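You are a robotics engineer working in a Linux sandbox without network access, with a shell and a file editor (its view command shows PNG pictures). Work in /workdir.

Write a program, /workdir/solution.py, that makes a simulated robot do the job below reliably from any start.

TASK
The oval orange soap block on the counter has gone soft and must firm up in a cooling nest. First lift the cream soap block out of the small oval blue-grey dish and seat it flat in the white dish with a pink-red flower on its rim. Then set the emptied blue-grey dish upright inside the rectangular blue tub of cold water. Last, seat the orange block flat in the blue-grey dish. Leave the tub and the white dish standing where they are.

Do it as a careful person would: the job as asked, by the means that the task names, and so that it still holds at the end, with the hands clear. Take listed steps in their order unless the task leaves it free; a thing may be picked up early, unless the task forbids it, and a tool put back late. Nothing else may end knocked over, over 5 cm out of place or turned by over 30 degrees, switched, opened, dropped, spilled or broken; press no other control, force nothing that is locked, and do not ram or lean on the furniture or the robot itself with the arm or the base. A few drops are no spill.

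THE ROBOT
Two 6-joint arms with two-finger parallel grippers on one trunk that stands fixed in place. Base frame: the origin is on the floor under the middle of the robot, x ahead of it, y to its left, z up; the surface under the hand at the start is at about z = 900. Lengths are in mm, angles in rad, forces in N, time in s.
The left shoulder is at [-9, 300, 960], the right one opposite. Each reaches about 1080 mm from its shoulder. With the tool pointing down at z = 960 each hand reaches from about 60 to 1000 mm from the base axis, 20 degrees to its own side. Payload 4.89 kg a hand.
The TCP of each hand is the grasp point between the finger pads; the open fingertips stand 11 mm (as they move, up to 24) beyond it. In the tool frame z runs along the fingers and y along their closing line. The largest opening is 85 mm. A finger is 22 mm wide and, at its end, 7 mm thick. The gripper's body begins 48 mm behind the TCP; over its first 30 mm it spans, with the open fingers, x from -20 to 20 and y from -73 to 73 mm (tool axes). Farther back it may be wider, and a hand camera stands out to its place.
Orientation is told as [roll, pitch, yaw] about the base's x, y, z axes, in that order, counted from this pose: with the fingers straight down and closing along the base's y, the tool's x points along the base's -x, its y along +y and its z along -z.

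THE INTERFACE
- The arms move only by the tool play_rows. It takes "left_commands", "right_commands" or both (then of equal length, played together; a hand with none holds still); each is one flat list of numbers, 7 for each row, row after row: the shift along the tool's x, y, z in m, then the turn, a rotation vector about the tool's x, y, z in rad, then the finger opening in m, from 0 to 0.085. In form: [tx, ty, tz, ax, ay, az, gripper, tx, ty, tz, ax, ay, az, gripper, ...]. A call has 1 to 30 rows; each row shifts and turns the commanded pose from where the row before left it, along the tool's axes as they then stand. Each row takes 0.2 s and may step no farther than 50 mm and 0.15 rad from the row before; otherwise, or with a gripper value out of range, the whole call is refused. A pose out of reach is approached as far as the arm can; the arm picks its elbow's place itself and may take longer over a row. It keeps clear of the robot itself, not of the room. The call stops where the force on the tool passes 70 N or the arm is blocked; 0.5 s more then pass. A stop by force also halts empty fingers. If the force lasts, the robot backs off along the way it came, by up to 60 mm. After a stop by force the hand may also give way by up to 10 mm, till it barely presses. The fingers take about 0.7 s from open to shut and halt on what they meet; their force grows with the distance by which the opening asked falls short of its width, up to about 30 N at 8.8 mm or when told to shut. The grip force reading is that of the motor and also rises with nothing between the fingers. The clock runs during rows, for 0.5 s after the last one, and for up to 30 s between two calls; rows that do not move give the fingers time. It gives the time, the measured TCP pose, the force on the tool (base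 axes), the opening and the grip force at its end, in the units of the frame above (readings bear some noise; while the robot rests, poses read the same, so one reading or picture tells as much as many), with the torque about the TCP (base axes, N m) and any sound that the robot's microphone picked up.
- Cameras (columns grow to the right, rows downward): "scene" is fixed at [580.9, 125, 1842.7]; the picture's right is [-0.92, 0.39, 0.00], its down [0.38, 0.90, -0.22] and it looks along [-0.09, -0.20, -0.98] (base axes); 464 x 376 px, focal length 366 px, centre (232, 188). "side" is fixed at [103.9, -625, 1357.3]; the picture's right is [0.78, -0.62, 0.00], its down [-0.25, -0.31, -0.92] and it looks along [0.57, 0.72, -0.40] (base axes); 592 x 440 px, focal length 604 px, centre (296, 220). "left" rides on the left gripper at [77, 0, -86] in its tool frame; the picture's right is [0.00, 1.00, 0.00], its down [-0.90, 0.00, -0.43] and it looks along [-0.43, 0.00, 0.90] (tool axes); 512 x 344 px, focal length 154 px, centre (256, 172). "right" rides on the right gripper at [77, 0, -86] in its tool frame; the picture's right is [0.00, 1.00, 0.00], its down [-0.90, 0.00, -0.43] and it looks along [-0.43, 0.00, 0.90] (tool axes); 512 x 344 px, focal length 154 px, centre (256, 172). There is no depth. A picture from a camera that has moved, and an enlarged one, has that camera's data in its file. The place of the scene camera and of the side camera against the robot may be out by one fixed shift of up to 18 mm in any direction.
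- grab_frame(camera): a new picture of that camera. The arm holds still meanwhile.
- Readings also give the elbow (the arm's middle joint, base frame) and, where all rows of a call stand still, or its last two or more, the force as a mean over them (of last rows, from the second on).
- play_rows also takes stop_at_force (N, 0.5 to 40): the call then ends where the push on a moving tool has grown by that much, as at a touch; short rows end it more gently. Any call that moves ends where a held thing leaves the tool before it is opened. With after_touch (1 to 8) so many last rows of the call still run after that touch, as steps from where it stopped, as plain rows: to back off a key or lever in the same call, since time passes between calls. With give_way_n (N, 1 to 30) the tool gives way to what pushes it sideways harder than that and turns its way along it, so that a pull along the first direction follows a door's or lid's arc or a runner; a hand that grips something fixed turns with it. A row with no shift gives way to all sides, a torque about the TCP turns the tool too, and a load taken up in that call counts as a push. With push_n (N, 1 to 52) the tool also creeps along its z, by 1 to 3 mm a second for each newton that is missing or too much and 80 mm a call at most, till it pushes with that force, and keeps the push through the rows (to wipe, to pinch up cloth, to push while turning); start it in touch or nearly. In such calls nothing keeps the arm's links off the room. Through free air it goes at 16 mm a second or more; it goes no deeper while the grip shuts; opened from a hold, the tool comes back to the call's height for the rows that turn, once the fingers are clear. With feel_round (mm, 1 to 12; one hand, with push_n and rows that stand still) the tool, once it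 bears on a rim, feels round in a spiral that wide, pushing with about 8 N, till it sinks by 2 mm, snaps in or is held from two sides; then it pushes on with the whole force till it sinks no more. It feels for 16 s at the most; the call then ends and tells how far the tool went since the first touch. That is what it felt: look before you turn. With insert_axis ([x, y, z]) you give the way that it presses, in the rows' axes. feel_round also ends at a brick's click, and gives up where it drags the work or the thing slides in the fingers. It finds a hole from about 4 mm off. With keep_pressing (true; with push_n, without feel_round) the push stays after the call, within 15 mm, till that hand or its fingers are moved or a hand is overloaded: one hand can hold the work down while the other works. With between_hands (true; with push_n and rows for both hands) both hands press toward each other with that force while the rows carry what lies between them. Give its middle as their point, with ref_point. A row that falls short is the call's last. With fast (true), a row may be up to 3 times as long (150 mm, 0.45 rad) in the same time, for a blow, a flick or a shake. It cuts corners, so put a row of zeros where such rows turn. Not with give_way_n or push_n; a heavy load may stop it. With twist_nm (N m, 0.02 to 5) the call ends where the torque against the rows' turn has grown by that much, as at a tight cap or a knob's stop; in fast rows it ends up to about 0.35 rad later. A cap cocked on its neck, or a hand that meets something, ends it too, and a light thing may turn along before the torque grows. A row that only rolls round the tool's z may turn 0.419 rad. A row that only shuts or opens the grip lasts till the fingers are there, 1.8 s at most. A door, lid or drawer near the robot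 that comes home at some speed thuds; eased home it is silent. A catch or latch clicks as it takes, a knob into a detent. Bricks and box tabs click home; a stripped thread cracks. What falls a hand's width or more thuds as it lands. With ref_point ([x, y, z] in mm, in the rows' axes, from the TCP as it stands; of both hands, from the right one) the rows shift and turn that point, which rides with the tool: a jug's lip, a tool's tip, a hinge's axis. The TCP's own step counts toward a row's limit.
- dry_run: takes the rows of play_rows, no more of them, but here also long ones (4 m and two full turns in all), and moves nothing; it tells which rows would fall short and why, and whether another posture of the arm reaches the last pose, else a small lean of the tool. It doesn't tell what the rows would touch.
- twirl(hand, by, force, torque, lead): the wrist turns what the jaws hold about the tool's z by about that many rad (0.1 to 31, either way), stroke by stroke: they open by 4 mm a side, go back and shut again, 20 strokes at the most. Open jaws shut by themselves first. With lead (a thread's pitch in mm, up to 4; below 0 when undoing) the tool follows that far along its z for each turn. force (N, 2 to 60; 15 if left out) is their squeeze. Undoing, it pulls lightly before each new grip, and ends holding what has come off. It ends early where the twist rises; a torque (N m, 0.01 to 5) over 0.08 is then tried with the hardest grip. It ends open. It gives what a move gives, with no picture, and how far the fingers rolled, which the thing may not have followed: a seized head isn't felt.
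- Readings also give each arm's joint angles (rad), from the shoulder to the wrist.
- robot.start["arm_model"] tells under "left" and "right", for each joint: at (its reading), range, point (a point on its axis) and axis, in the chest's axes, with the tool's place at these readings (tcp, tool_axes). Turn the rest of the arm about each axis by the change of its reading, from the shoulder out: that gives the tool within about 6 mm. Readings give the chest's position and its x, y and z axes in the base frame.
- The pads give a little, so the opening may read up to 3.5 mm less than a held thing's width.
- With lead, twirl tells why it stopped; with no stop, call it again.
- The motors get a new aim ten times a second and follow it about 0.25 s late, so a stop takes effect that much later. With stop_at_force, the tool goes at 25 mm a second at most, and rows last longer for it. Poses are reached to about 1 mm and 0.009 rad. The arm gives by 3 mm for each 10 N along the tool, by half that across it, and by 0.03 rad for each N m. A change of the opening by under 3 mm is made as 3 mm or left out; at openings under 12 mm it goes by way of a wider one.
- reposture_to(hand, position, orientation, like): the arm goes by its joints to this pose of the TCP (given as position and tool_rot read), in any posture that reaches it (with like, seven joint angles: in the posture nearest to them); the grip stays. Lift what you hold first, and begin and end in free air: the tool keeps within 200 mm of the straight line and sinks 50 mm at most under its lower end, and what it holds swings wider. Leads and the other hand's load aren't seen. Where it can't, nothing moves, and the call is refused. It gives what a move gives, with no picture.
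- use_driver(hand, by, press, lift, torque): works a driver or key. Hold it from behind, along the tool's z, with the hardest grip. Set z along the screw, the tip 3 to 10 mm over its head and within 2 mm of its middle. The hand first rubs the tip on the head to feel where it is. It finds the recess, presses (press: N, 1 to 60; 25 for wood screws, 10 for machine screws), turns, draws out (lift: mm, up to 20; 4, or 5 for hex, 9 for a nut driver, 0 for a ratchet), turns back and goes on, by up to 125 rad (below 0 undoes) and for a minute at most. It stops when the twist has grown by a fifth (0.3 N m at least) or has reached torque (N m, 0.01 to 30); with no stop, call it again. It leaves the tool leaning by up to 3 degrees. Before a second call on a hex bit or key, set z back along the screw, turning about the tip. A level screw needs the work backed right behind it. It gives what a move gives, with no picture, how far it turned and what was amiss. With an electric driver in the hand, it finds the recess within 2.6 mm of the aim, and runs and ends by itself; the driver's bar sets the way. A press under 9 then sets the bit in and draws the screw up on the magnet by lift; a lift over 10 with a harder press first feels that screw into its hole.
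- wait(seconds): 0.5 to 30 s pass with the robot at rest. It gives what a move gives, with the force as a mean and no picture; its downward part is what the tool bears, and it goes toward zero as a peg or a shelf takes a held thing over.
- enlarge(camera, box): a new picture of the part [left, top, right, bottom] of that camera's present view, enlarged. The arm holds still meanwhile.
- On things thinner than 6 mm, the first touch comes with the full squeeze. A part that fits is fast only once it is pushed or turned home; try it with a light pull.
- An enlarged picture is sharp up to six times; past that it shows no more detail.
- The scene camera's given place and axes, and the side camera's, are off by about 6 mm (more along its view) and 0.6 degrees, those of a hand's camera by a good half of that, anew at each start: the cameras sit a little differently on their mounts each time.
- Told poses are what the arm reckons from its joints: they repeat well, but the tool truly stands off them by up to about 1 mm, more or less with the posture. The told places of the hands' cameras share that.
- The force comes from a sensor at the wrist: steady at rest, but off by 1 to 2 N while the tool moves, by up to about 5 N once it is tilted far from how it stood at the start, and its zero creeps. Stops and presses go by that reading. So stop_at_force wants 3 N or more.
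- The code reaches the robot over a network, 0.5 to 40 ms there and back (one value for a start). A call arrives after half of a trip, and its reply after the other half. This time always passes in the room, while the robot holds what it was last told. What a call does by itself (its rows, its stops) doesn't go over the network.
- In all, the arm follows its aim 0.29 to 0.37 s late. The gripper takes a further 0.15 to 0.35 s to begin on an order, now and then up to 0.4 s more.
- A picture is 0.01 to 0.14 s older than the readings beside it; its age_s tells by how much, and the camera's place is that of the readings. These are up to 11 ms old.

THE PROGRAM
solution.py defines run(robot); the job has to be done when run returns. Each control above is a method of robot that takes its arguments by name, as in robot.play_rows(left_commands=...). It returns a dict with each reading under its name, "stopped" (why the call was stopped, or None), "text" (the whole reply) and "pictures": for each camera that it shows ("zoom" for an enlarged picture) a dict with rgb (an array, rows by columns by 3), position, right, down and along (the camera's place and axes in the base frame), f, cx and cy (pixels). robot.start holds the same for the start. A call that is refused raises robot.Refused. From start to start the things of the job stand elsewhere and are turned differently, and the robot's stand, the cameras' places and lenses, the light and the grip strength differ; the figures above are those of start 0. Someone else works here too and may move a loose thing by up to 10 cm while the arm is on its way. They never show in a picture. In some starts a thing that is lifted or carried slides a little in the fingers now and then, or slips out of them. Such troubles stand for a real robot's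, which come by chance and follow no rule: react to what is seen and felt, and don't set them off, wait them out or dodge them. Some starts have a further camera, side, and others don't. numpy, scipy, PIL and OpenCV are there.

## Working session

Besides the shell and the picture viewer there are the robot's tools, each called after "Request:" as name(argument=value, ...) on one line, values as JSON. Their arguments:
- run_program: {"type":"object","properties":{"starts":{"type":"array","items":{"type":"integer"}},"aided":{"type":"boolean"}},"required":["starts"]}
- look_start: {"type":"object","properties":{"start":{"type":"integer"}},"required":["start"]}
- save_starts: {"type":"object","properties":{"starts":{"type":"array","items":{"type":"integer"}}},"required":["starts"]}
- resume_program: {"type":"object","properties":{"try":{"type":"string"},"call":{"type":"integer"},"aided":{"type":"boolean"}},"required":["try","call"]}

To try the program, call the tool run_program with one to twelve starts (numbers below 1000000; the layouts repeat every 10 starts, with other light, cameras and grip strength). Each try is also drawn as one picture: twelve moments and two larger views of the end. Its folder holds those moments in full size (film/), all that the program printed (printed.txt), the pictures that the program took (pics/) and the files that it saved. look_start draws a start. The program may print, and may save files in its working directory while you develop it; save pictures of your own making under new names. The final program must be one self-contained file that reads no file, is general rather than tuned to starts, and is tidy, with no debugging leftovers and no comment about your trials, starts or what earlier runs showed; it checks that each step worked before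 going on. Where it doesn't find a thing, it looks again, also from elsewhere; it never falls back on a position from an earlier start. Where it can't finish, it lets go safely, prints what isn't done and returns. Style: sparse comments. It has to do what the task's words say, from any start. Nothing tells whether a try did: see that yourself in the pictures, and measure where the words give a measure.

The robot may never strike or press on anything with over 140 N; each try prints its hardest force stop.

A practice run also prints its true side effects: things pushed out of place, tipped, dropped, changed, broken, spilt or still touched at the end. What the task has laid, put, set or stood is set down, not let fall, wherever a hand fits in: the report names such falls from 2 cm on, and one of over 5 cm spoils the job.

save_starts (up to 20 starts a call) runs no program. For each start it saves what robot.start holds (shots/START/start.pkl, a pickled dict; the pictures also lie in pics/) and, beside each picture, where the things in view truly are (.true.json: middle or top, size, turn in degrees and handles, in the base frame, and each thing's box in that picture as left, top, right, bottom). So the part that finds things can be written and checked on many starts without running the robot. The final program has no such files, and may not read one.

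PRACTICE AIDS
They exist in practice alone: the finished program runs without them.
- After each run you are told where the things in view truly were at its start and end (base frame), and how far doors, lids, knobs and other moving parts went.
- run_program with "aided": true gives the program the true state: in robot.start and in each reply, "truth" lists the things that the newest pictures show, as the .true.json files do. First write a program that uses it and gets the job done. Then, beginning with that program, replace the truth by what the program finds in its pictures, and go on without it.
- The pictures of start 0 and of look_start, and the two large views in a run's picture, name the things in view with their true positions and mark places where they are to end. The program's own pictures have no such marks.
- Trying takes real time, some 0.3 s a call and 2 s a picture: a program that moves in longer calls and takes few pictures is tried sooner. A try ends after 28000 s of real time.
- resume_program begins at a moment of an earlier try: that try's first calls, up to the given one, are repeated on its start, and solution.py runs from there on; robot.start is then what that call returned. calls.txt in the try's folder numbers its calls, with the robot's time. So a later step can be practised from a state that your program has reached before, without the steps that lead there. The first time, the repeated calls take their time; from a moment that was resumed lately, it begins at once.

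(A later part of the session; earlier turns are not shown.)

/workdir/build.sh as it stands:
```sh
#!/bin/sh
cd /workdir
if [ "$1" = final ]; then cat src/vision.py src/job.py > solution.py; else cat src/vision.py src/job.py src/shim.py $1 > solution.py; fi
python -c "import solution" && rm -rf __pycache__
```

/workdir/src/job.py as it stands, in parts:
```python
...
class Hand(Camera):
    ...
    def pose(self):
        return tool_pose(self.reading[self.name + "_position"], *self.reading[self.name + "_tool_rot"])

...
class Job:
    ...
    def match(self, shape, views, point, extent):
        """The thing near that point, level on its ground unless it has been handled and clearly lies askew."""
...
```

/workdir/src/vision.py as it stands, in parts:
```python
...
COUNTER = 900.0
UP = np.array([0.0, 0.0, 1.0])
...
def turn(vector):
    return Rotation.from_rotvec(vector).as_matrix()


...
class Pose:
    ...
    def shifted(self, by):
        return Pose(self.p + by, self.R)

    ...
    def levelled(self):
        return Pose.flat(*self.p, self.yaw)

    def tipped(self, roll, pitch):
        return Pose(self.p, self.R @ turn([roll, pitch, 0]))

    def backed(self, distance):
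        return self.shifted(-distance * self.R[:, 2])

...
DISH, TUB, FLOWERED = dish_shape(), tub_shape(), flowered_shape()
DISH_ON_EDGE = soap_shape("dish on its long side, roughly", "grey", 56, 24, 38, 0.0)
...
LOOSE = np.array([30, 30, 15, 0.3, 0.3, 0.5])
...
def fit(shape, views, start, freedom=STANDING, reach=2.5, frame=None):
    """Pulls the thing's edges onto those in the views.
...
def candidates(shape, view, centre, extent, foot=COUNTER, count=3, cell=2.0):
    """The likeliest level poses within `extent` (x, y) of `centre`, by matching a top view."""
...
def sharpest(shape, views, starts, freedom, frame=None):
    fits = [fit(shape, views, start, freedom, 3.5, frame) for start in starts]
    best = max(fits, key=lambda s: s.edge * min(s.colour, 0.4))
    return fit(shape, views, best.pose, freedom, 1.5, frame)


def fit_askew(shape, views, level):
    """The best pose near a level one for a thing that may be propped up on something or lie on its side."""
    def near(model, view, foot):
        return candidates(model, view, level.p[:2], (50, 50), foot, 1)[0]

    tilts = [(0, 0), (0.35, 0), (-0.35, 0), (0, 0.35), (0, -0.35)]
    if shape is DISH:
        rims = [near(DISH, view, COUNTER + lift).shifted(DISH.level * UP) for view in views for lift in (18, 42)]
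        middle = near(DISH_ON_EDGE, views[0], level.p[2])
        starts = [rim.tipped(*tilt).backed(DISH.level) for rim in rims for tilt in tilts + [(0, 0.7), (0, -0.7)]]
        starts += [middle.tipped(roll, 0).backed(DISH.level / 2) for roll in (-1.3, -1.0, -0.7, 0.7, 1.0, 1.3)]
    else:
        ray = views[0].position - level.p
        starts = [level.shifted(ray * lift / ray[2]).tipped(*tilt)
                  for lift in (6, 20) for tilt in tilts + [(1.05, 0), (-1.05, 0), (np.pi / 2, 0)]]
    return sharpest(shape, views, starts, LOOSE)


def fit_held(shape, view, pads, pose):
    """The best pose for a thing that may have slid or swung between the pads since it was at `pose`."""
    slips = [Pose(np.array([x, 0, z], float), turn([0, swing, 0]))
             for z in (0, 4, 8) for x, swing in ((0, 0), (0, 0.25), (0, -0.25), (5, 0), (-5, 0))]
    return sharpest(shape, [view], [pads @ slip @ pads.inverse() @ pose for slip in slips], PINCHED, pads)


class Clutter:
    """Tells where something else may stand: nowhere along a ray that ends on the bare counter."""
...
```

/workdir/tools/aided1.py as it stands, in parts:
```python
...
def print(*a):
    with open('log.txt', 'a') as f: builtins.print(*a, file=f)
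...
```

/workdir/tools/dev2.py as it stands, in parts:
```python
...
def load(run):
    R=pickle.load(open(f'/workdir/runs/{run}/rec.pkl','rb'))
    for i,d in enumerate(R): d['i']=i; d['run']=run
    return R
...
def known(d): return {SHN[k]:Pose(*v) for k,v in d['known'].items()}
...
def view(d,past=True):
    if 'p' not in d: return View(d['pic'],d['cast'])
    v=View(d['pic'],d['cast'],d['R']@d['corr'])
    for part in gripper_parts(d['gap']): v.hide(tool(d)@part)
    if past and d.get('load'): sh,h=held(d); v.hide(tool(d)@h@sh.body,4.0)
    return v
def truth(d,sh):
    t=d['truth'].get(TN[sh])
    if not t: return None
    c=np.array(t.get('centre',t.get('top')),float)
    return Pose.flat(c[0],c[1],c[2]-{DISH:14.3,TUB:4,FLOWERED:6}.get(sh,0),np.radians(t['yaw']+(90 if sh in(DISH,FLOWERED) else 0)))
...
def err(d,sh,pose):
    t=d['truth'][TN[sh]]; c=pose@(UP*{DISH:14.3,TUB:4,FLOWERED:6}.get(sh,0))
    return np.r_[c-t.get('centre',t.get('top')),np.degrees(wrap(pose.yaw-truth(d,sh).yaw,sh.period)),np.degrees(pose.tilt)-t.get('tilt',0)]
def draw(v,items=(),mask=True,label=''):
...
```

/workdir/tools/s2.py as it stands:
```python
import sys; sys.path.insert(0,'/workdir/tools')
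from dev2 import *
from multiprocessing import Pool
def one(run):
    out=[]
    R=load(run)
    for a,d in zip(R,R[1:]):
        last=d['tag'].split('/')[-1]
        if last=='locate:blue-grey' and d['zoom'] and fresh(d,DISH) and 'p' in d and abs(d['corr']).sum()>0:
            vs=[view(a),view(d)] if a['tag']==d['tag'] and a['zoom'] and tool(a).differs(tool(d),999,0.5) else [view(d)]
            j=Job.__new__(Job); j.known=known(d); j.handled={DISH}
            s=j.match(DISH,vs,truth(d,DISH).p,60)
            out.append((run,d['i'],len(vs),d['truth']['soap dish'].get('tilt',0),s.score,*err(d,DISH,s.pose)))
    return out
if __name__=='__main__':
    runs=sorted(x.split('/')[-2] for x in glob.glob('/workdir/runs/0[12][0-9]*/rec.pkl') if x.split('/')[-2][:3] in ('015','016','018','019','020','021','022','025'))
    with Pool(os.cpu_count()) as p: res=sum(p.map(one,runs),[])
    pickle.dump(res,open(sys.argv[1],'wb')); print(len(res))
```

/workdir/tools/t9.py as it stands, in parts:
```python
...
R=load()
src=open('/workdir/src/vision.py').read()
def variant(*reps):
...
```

```bash
cd /workdir && cat > tools/s6.py <<'EOF'
import sys; sys.path.insert(0,'/workdir/tools')
from dev2 import *
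R=load('029_start3310')
ims=[]
for ii in ((16,17),(22,23),(29,30)):
    d=R[ii[0]]; vs=[view(R[i]) for i in ii]
    j=Job.__new__(Job); j.known=known(d); j.handled={DISH}
    t=time.time(); s=j.match(DISH,vs,truth(d,DISH).p,60)
    print(ii,'match %.2f e%.2f c%.2f'%(s.score,s.edge,s.colour),err(d,DISH,s.pose).round(1),'%.2fs'%(time.time()-t))
    tr=d['truth']['soap dish']; best=None
    for az in np.arange(0,2*np.pi,np.pi/6):
        Rm=turn(np.radians(tr['tilt'])*np.array([np.cos(az),np.sin(az),0]))@truth(d,DISH).R
        p=Pose(np.array(tr['centre'])-Rm@(UP*14.3),Rm)
        f=fit(DISH,vs,p,LOOSE,3.5)
        if best is None or f.edge>best.edge: best=f; baz=az
    print('   truth-seeded %.2f e%.2f c%.2f'%(best.score,best.edge,best.colour),err(d,DISH,best.pose).round(1),best.pose.R[:,2].round(2),baz)
    for v in vs: ims.append(draw(v,[(DISH,s.pose,(255,0,0)),(DISH,best.pose,(0,255,0))],label=str(ii)))
    for v in vs:
        for foot in (COUNTER,COUNTER+10,COUNTER-10):
            m=candidates(DISH_ON_EDGE,v,s.pose.p[:2],(50,50),foot,1)[0]; print('   edge seed',m.p.round(),np.degrees(m.yaw).round())
        for lift in (0,18,42):
            m=candidates(DISH,v,s.pose.p[:2],(50,50),COUNTER+lift,1)[0]; print('   rim seed',(m.p+30*UP).round(),np.degrees(m.yaw).round(),'true rim',(best.pose@(30*UP)).round())
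ims=[cv2.resize(im,(520,406)) for im in ims]
cv2.imwrite('/workdir/out/m.png',np.vstack([np.hstack(ims[::2]),np.hstack(ims[1::2])])[...,::-1])
EOF
python tools/s6.py
```

```text
(16, 17) match 0.16 e0.37 c0.44 [  0.   -8.8  -2.1  -2.1 -35.2] 1.32s
   truth-seeded 0.18 e0.43 c0.43 [-0.8 -0.8  0.  -4.8 -1.1] [-0.07 -0.75  0.66] 5.759586531581287
   edge seed [ 663. -136.  938.] 9.0
   edge seed [ 655. -136.  948.] 9.0
   edge seed [ 669. -138.  928.] 9.0
   rim seed [ 667. -130.  930.] 171.0 true rim [ 654. -139.  941.]
   rim seed [ 655. -132.  948.] 0.0 true rim [ 654. -139.  941.]
   rim seed [ 647. -140.  972.] 0.0 true rim [ 654. -139.  941.]
   edge seed [ 649. -120.  938.] 18.0
   edge seed [ 645. -128.  948.] 18.0
   edge seed [ 649. -114.  928.] 18.0
   rim seed [ 657. -122.  930.] 9.0 true rim [ 654. -139.  941.]
   rim seed [ 655. -134.  948.] 0.0 true rim [ 654. -139.  941.]
   rim seed [ 657. -150.  972.] 171.0 true rim [ 654. -139.  941.]
(22, 23) match 0.16 e0.36 c0.44 [  0.6  -8.2  -3.8  -3.9 -34.6] 1.29s
   truth-seeded 0.18 e0.43 c0.42 [-0.6 -0.2 -0.7 -4.7 -1.3] [-0.08 -0.75  0.66] 0.0
   edge seed [ 664. -136.  938.] 9.0
   edge seed [ 656. -136.  948.] 0.0
   edge seed [ 672. -136.  928.] 9.0
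   rim seed [ 666. -130.  930.] 171.0 true rim [ 654. -138.  941.]
   rim seed [ 656. -130.  948.] 0.0 true rim [ 654. -138.  941.]
   rim seed [ 652. -128.  972.] 0.0 true rim [ 654. -138.  941.]
   edge seed [ 654. -120.  938.] 9.0
   edge seed [ 646. -128.  948.] 18.0
   edge seed [ 654. -114.  928.] 9.0
   rim seed [ 662. -124.  930.] 171.0 true rim [ 654. -138.  941.]
   rim seed [ 656. -134.  948.] 0.0 true rim [ 654. -138.  941.]
   rim seed [ 658. -150.  972.] 171.0 true rim [ 654. -138.  941.]
(29, 30) match 0.24 e0.49 c0.50 [-0.8 -1.   0.2 -4.2 -0.9] 1.28s
   truth-seeded 0.24 e0.49 c0.50 [-0.7 -1.   0.2 -4.3 -1. ] [-0.03 -0.64  0.77] 0.5235987755982988
   edge seed [ 692. -139.  938.] 18.0
   edge seed [ 678. -139.  948.] 9.0
   edge seed [ 700. -139.  928.] 18.0
   rim seed [ 692. -131.  930.] 0.0 true rim [ 679. -140.  941.]
   rim seed [ 678. -133.  948.] 9.0 true rim [ 679. -140.  941.]
   rim seed [ 674. -119.  972.] 27.0 true rim [ 679. -140.  941.]
   edge seed [ 674. -125.  938.] 18.0
   edge seed [ 666. -133.  948.] 27.0
   edge seed [ 678. -119.  928.] 18.0
   rim seed [ 688. -129.  930.] 0.0 true rim [ 679. -140.  941.]
   rim seed [ 680. -137.  948.] 9.0 true rim [ 679. -140.  941.]
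   rim seed [ 688. -141.  972.] 0.0 true rim [ 679. -140.  941.]
```

View /workdir/out/m.png

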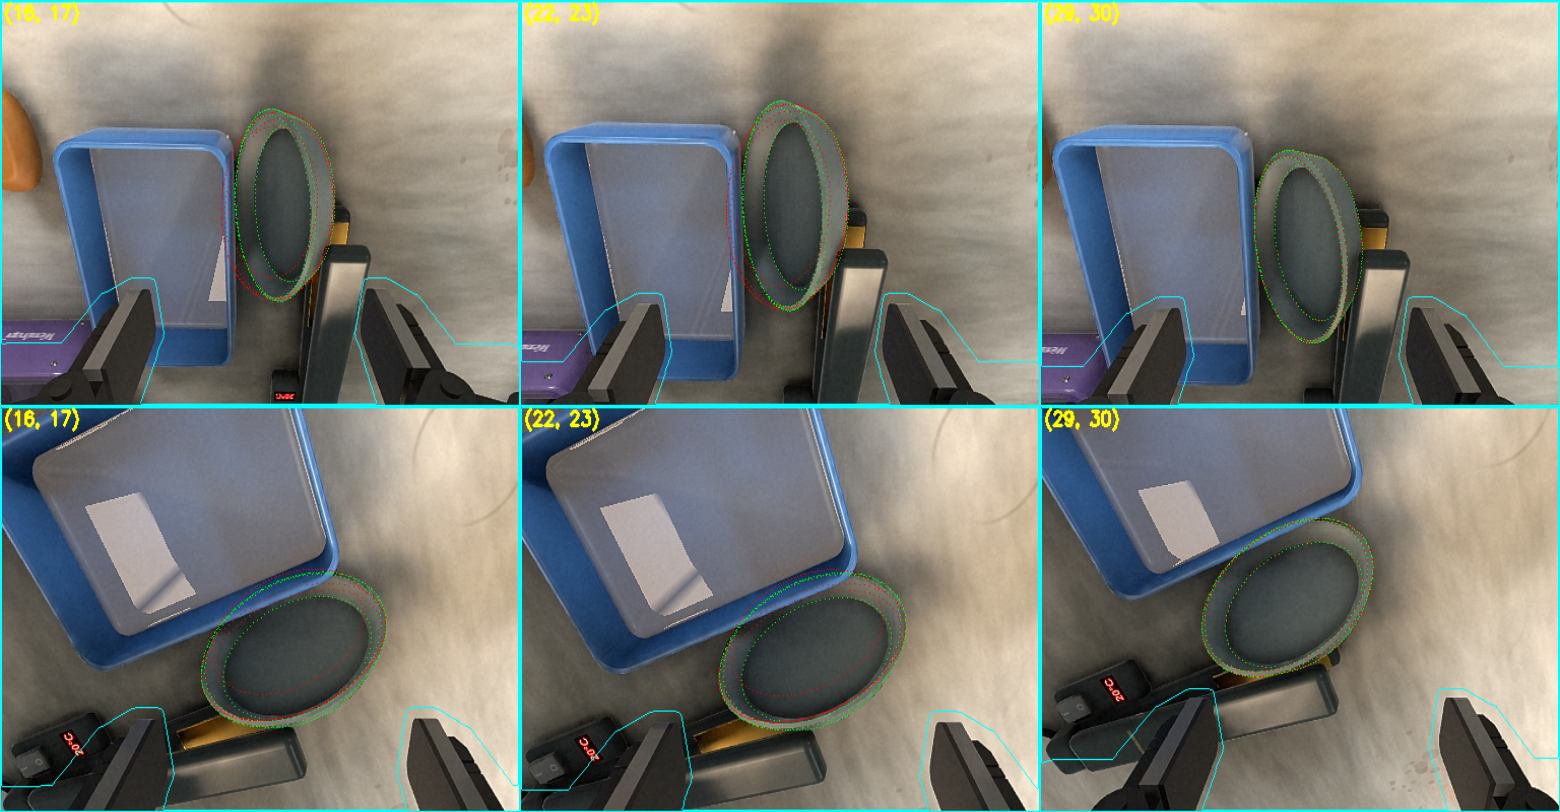

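```bash
cd /workdir && rm -rf src_b && cp -r src src_b && python - <<'EOF'
p='/workdir/src_b/vision.py'
s=open(p).read()
old="""        starts += [middle.tipped(roll, 0).backed(DISH.level / 2) for roll in (-1.3, -1.0, -0.7, 0.7, 1.0, 1.3)]
"""
new="""        starts += [middle.tipped(roll, 0).backed(DISH.level / 2) for roll in (-1.3, -1.0, -0.7, 0.7, 1.0, 1.3)]
        first = sharpest(shape, views, starts, LOOSE).pose
        middle = first.backed(-DISH.level / 2)
        starts = [first] + [middle.shifted(side * middle.R[:, 1]).tipped(roll, 0).backed(DISH.level / 2)
                            for side in (-8, 0, 8) for roll in (-0.6, -0.3, 0.3, 0.6)]
"""
assert old in s
open(p,'w').write(s.replace(old,new))
EOF
SRC=/workdir/src_b python tools/s6.py | grep -v seed
sed -i "s/'022','025')/'022','025','029')/" tools/s2.py
(time python tools/s2.py out/s2_a.pkl) 2>&1 | head -3; (time SRC=/workdir/src_b python tools/s2.py out/s2_b.pkl) 2>&1 | head -3
```

```text
(16, 17) match 0.16 e0.37 c0.44 [  0.   -8.8  -2.1  -2.1 -35.2] 1.59s
(22, 23) match 0.16 e0.36 c0.44 [  0.6  -8.2  -3.8  -3.9 -34.6] 1.57s
(29, 30) match 0.24 e0.49 c0.50 [-0.8 -1.   0.2 -4.2 -0.9] 1.56s
298

real	1m49.618s
298

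real	2m29.815s
```

```bash
cd /workdir && cat > tools/s7.py <<'EOF'
import sys; sys.path.insert(0,'/workdir/tools')
from dev2 import *
R=load('029_start3310')
ii=(16,17)
d=R[ii[0]]; vs=[view(R[i]) for i in ii]
j=Job.__new__(Job); j.known=known(d); j.handled={DISH}
s=j.match(DISH,vs,truth(d,DISH).p,60)
print(s.pose.R.round(2), s.pose.p)
middle=s.pose.backed(-15)
for side in (-8,0,8):
  for roll in (-0.9,-0.6,-0.3,0.3,0.6,0.9):
    st=middle.shifted(side*middle.R[:,1]).tipped(roll,0).backed(15)
    f=fit(DISH,vs,st,LOOSE,3.5)
    print(side,roll,err(d,DISH,st).round(),st.R[:,2].round(2),'-> e%.2f c%.2f'%(f.edge,f.colour),err(d,DISH,f.pose).round(1),f.pose.R[:,2].round(2))
EOF
python tools/s7.py
```

```text
[[ 1.   -0.02 -0.06]
 [ 0.03  0.97  0.25]
 [ 0.05 -0.25  0.97]] [ 656.82068358 -138.34078251  915.05889572]
-8 -0.9 [  0. -17.   0.  -2.  16.] [-0.05  0.91  0.4 ] -> e0.23 c0.54 [  5.2 -14.2  -0.3   7.    7. ] [-0.07  0.84  0.55]
-8 -0.6 [  0. -17.   0.  -2.  -1.] [-0.06  0.75  0.66] -> e0.24 c0.46 [  1.5 -18.3  -1.7   6.3  -1.7] [-0.16  0.73  0.66]
-8 -0.3 [  0. -17.  -0.  -2. -18.] [-0.06  0.52  0.85] -> e0.37 c0.44 [ -0.   -8.8  -2.1  -2.2 -35.2] [-0.05  0.25  0.97]
-8 0.3 [  0. -16.  -0.  -2. -46.] [-0.05 -0.05  1.  ] -> e0.35 c0.40 [ -0.5  -8.7  -4.4  -2.3 -39.2] [-0.09  0.16  0.98]
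-8 0.6 [  0. -16.  -0.  -2. -30.] [-0.04 -0.34  0.94] -> e0.21 c0.14 [ -4.  -12.8   0.2  -1.5 -20.4] [-0.13 -0.48  0.87]
-8 0.9 [  0. -16.   0.  -2. -13.] [-0.02 -0.6   0.8 ] -> e0.28 c0.21 [ -1.9  -7.3  -3.2  -4.  -12.4] [-0.09 -0.6   0.79]
0 -0.9 [ 0. -9. -2. -2. 16.] [-0.05  0.91  0.4 ] -> e0.20 c0.54 [  3.5 -11.8  -4.    0.5   9.9] [-0.11  0.86  0.5 ]
0 -0.6 [ 0. -9. -2. -2. -1.] [-0.06  0.75  0.66] -> e0.30 c0.52 [  2.4  -5.1  -0.2   2.1 -15.8] [0.05 0.56 0.83]
0 -0.3 [  0.  -9.  -2.  -2. -18.] [-0.06  0.52  0.85] -> e0.34 c0.50 [ -1.1  -8.3   1.5   3.4 -26.8] [-0.04  0.39  0.92]
0 0.3 [  0.  -9.  -2.  -2. -46.] [-0.05 -0.05  1.  ] -> e0.35 c0.39 [ -0.1  -5.   -5.2  -5.5 -33.8] [-0.12 -0.25  0.96]
0 0.6 [  0.  -8.  -2.  -2. -30.] [-0.04 -0.34  0.94] -> e0.35 c0.39 [ -0.1  -4.9  -5.1  -5.7 -33.3] [-0.13 -0.26  0.96]
0 0.9 [ -0.  -8.  -2.  -2. -13.] [-0.02 -0.6   0.8 ] -> e0.43 c0.43 [-0.9 -1.   0.1 -4.8 -1.4] [-0.06 -0.75  0.66]
8 -0.9 [-0. -1. -4. -2. 16.] [-0.05  0.91  0.4 ] -> e0.21 c0.54 [ -7.3  -1.8   4.7 -30.3  21.4] [0.   0.95 0.32]
8 -0.6 [-0. -1. -4. -2. -1.] [-0.06  0.75  0.66] -> e0.30 c0.53 [  1.6  -5.2   1.3   3.4 -15.3] [0.03 0.57 0.82]
8 -0.3 [ -0.  -1.  -4.  -2. -18.] [-0.06  0.52  0.85] -> e0.31 c0.53 [  0.8  -6.3   1.7   3.1 -19.7] [0.02 0.5  0.86]
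8 0.3 [ -0.  -1.  -4.  -2. -46.] [-0.05 -0.05  1.  ] -> e0.32 c0.40 [  0.3  -5.1  -3.7  -1.4 -47.8] [-0.04 -0.    1.  ]
8 0.6 [ -0.  -1.  -4.  -2. -30.] [-0.04 -0.34  0.94] -> e0.33 c0.36 [  1.5   0.8  -9.2  -7.6 -17.5] [-0.16 -0.51  0.84]
8 0.9 [ -0.  -0.  -4.  -2. -13.] [-0.02 -0.6   0.8 ] -> e0.43 c0.43 [-0.8 -0.8  0.  -4.8 -1.1] [-0.07 -0.75  0.66]
```

```bash
cd /workdir && python - <<'EOF'
p='/workdir/src_b/vision.py'
s=open(p).read()
old=s[s.index("        first = sharpest(shape, views, starts, LOOSE).pose"):s.index("    else:\n        ray =")]
new="""        first = sharpest(shape, views, starts, LOOSE).pose
        middle = first.backed(-DISH.level / 2).levelled()
        starts = [first] + [middle.shifted(side * middle.R[:, 1]).tipped(roll, 0).backed(DISH.level / 2)
                            for side in (-7, 0, 7) for roll in (-1.1, -0.8, -0.5, 0.5, 0.8, 1.1)]
"""
open(p,'w').write(s.replace(old,new))
EOF
SRC=/workdir/src_b python tools/s6.py | grep -v seed
(time SRC=/workdir/src_b python tools/s2.py out/s2_b.pkl) 2>&1 | head -3
python - <<'EOF'
import pickle,numpy as np
a=pickle.load(open('/workdir/out/s2_a.pkl','rb')); b=pickle.load(open('/workdir/out/s2_b.pkl','rb'))
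def bad(r): return np.linalg.norm(r[5:8])>4.5 or abs(r[9])>8
for n in (1,2): print(n,'views:',sum(r[2]==n for r in a),'bad a',sum(bad(r) for r in a if r[2]==n),'bad b',sum(bad(r) for r in b if r[2]==n))
for x,y in zip(a,b):
    if np.abs(np.array(x[5:])-y[5:]).max()>2: print(x[:4],'%.2f'%x[4],np.round(x[5:],1),'-> %.2f'%y[4],np.round(y[5:],1))
EOF
```

```text
(16, 17) match 0.18 e0.43 c0.43 [-0.8 -0.8  0.  -4.8 -1. ] 1.70s
(22, 23) match 0.18 e0.43 c0.42 [-0.6 -0.2 -0.7 -4.7 -1.2] 1.91s
(29, 30) match 0.24 e0.49 c0.50 [-0.8 -1.   0.2 -4.2 -0.9] 1.94s
298

real	2m42.684s
1 views: 264 bad a 16 bad b 13
2 views: 34 bad a 2 bad b 0
('022_start46', 49, 1, 34) 0.15 [ 2.4  6.6 10.8  4.3 41.5] -> 0.29 [-1.8  0.5 -1.2  0.6 -0.3]
('022_start48', 65, 1, 65) 0.35 [-7.7  3.6  6.5 -4.2 -2. ] -> 0.35 [-6.3  3.5  4.3 -2.2 -2.8]
('025_start54', 52, 1, 39) 0.20 [ 12.1  -2.2 -21.7 -67.8 -39. ] -> 0.26 [-14.3   3.8  19.5  62.  -14.4]
('025_start55', 39, 1, 40) 0.27 [  6.   -0.  -12.8 -32.8   3. ] -> 0.26 [ 12.1  -8.4 -37.2 -64.3 -26.1]
('029_start3310', 14, 1, 50) 0.26 [-18.   17.9  32.8  -5.8  30.6] -> 0.20 [ 2.6 -3.7 -8.   3.  -1.3]
('029_start3310', 15, 1, 50) 0.18 [-4.6 -7.8  9.4  6.5  3.1] -> 0.23 [ 0.5 -1.5 -4.4 -0.8 -1.8]
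('029_start3310', 17, 2, 50) 0.16 [  0.   -8.8  -2.1  -2.1 -35.2] -> 0.18 [-0.8 -0.8  0.  -4.8 -1. ]
('029_start3310', 22, 1, 50) 0.18 [ 15.9 -11.4 -32.1  -3.2   6.7] -> 0.26 [-0.7 -0.1 -1.9 -3.8 -1.5]
('029_start3310', 23, 2, 50) 0.16 [  0.6  -8.2  -3.8  -3.9 -34.6] -> 0.18 [-0.6 -0.2 -0.7 -4.7 -1.2]
('029_start3310', 29, 1, 41) 0.17 [-1.9 -7.2  1.6 -9.9 11. ] -> 0.26 [-0.6 -0.9 -0.6 -3.5 -1.2]
```

```bash
cd /workdir && python - <<'EOF'
p='/workdir/src/vision.py'
s=open(p).read()
old=s[s.index("def fit_askew("):s.index("def fit_held(")]
new='''def fit_askew(shape, views, level):
    """The best pose near a level one for a thing that may be propped up on something or lie on its side."""
    def near(model, view, foot):
        return candidates(model, view, level.p[:2], (50, 50), foot, 1)[0]

    def rolled(middle, rolls):
        return [middle.tipped(sign * roll, 0).backed(DISH.level / 2) for roll in rolls for sign in (-1, 1)]

    tilts = [(0, 0), (0.35, 0), (-0.35, 0), (0, 0.35), (0, -0.35)]
    if shape is DISH:
        rims = [near(DISH, view, COUNTER + lift).shifted(DISH.level * UP) for view in views for lift in (18, 42)]
        starts = [rim.tipped(*tilt).backed(DISH.level) for rim in rims for tilt in tilts + [(0, 0.7), (0, -0.7)]]
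        starts += rolled(near(DISH_ON_EDGE, views[0], level.p[2]), (0.7, 1.0, 1.3))
        starts = [sharpest(shape, views, starts, LOOSE).pose]
        # an oval looks much the same rolled either way, so both are tried about the middle now found
        middle = starts[0].backed(-DISH.level / 2).levelled()
        for side in (-7, 0, 7):
            starts += rolled(middle.shifted(side * middle.R[:, 1]), (0.5, 0.8, 1.1))
    else:
        ray = views[0].position - level.p
        starts = [level.shifted(ray * lift / ray[2]).tipped(*tilt)
                  for lift in (6, 20) for tilt in tilts + [(1.05, 0), (-1.05, 0), (np.pi / 2, 0)]]
    return sharpest(shape, views, starts, LOOSE)


'''
open(p,'w').write(s.replace(old,new))
EOF
python tools/s6.py | grep -v seed; ./build.sh final && cp solution.py out/solution_final_b.py && md5sum solution.py && diff out/solution_final_a.py solution.py; awk 'length>120' solution.py | wc -l
```

```text
(16, 17) match 0.18 e0.43 c0.43 [-0.8 -0.8  0.  -4.8 -1. ] 2.06s
(22, 23) match 0.18 e0.43 c0.42 [-0.6 -0.2 -0.7 -4.7 -1.2] 2.03s
(29, 30) match 0.24 e0.49 c0.50 [-0.8 -1.   0.2 -4.2 -0.9] 2.03s
b54900b8fd089a9ceeadd4393ebd093a  solution.py
442a443,445
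>     def rolled(middle, rolls):
>         return [middle.tipped(sign * roll, 0).backed(DISH.level / 2) for roll in rolls for sign in (-1, 1)]
> 
446d448
<         middle = near(DISH_ON_EDGE, views[0], level.p[2])
448c450,455
<         starts += [middle.tipped(roll, 0).backed(DISH.level / 2) for roll in (-1.3, -1.0, -0.7, 0.7, 1.0, 1.3)]
---
>         starts += rolled(near(DISH_ON_EDGE, views[0], level.p[2]), (0.7, 1.0, 1.3))
>         starts = [sharpest(shape, views, starts, LOOSE).pose]
>         # an oval looks much the same rolled either way, so both are tried about the middle now found
>         middle = starts[0].backed(-DISH.level / 2).levelled()
>         for side in (-7, 0, 7):
>             starts += rolled(middle.shifted(side * middle.R[:, 1]), (0.5, 0.8, 1.1))
0
```

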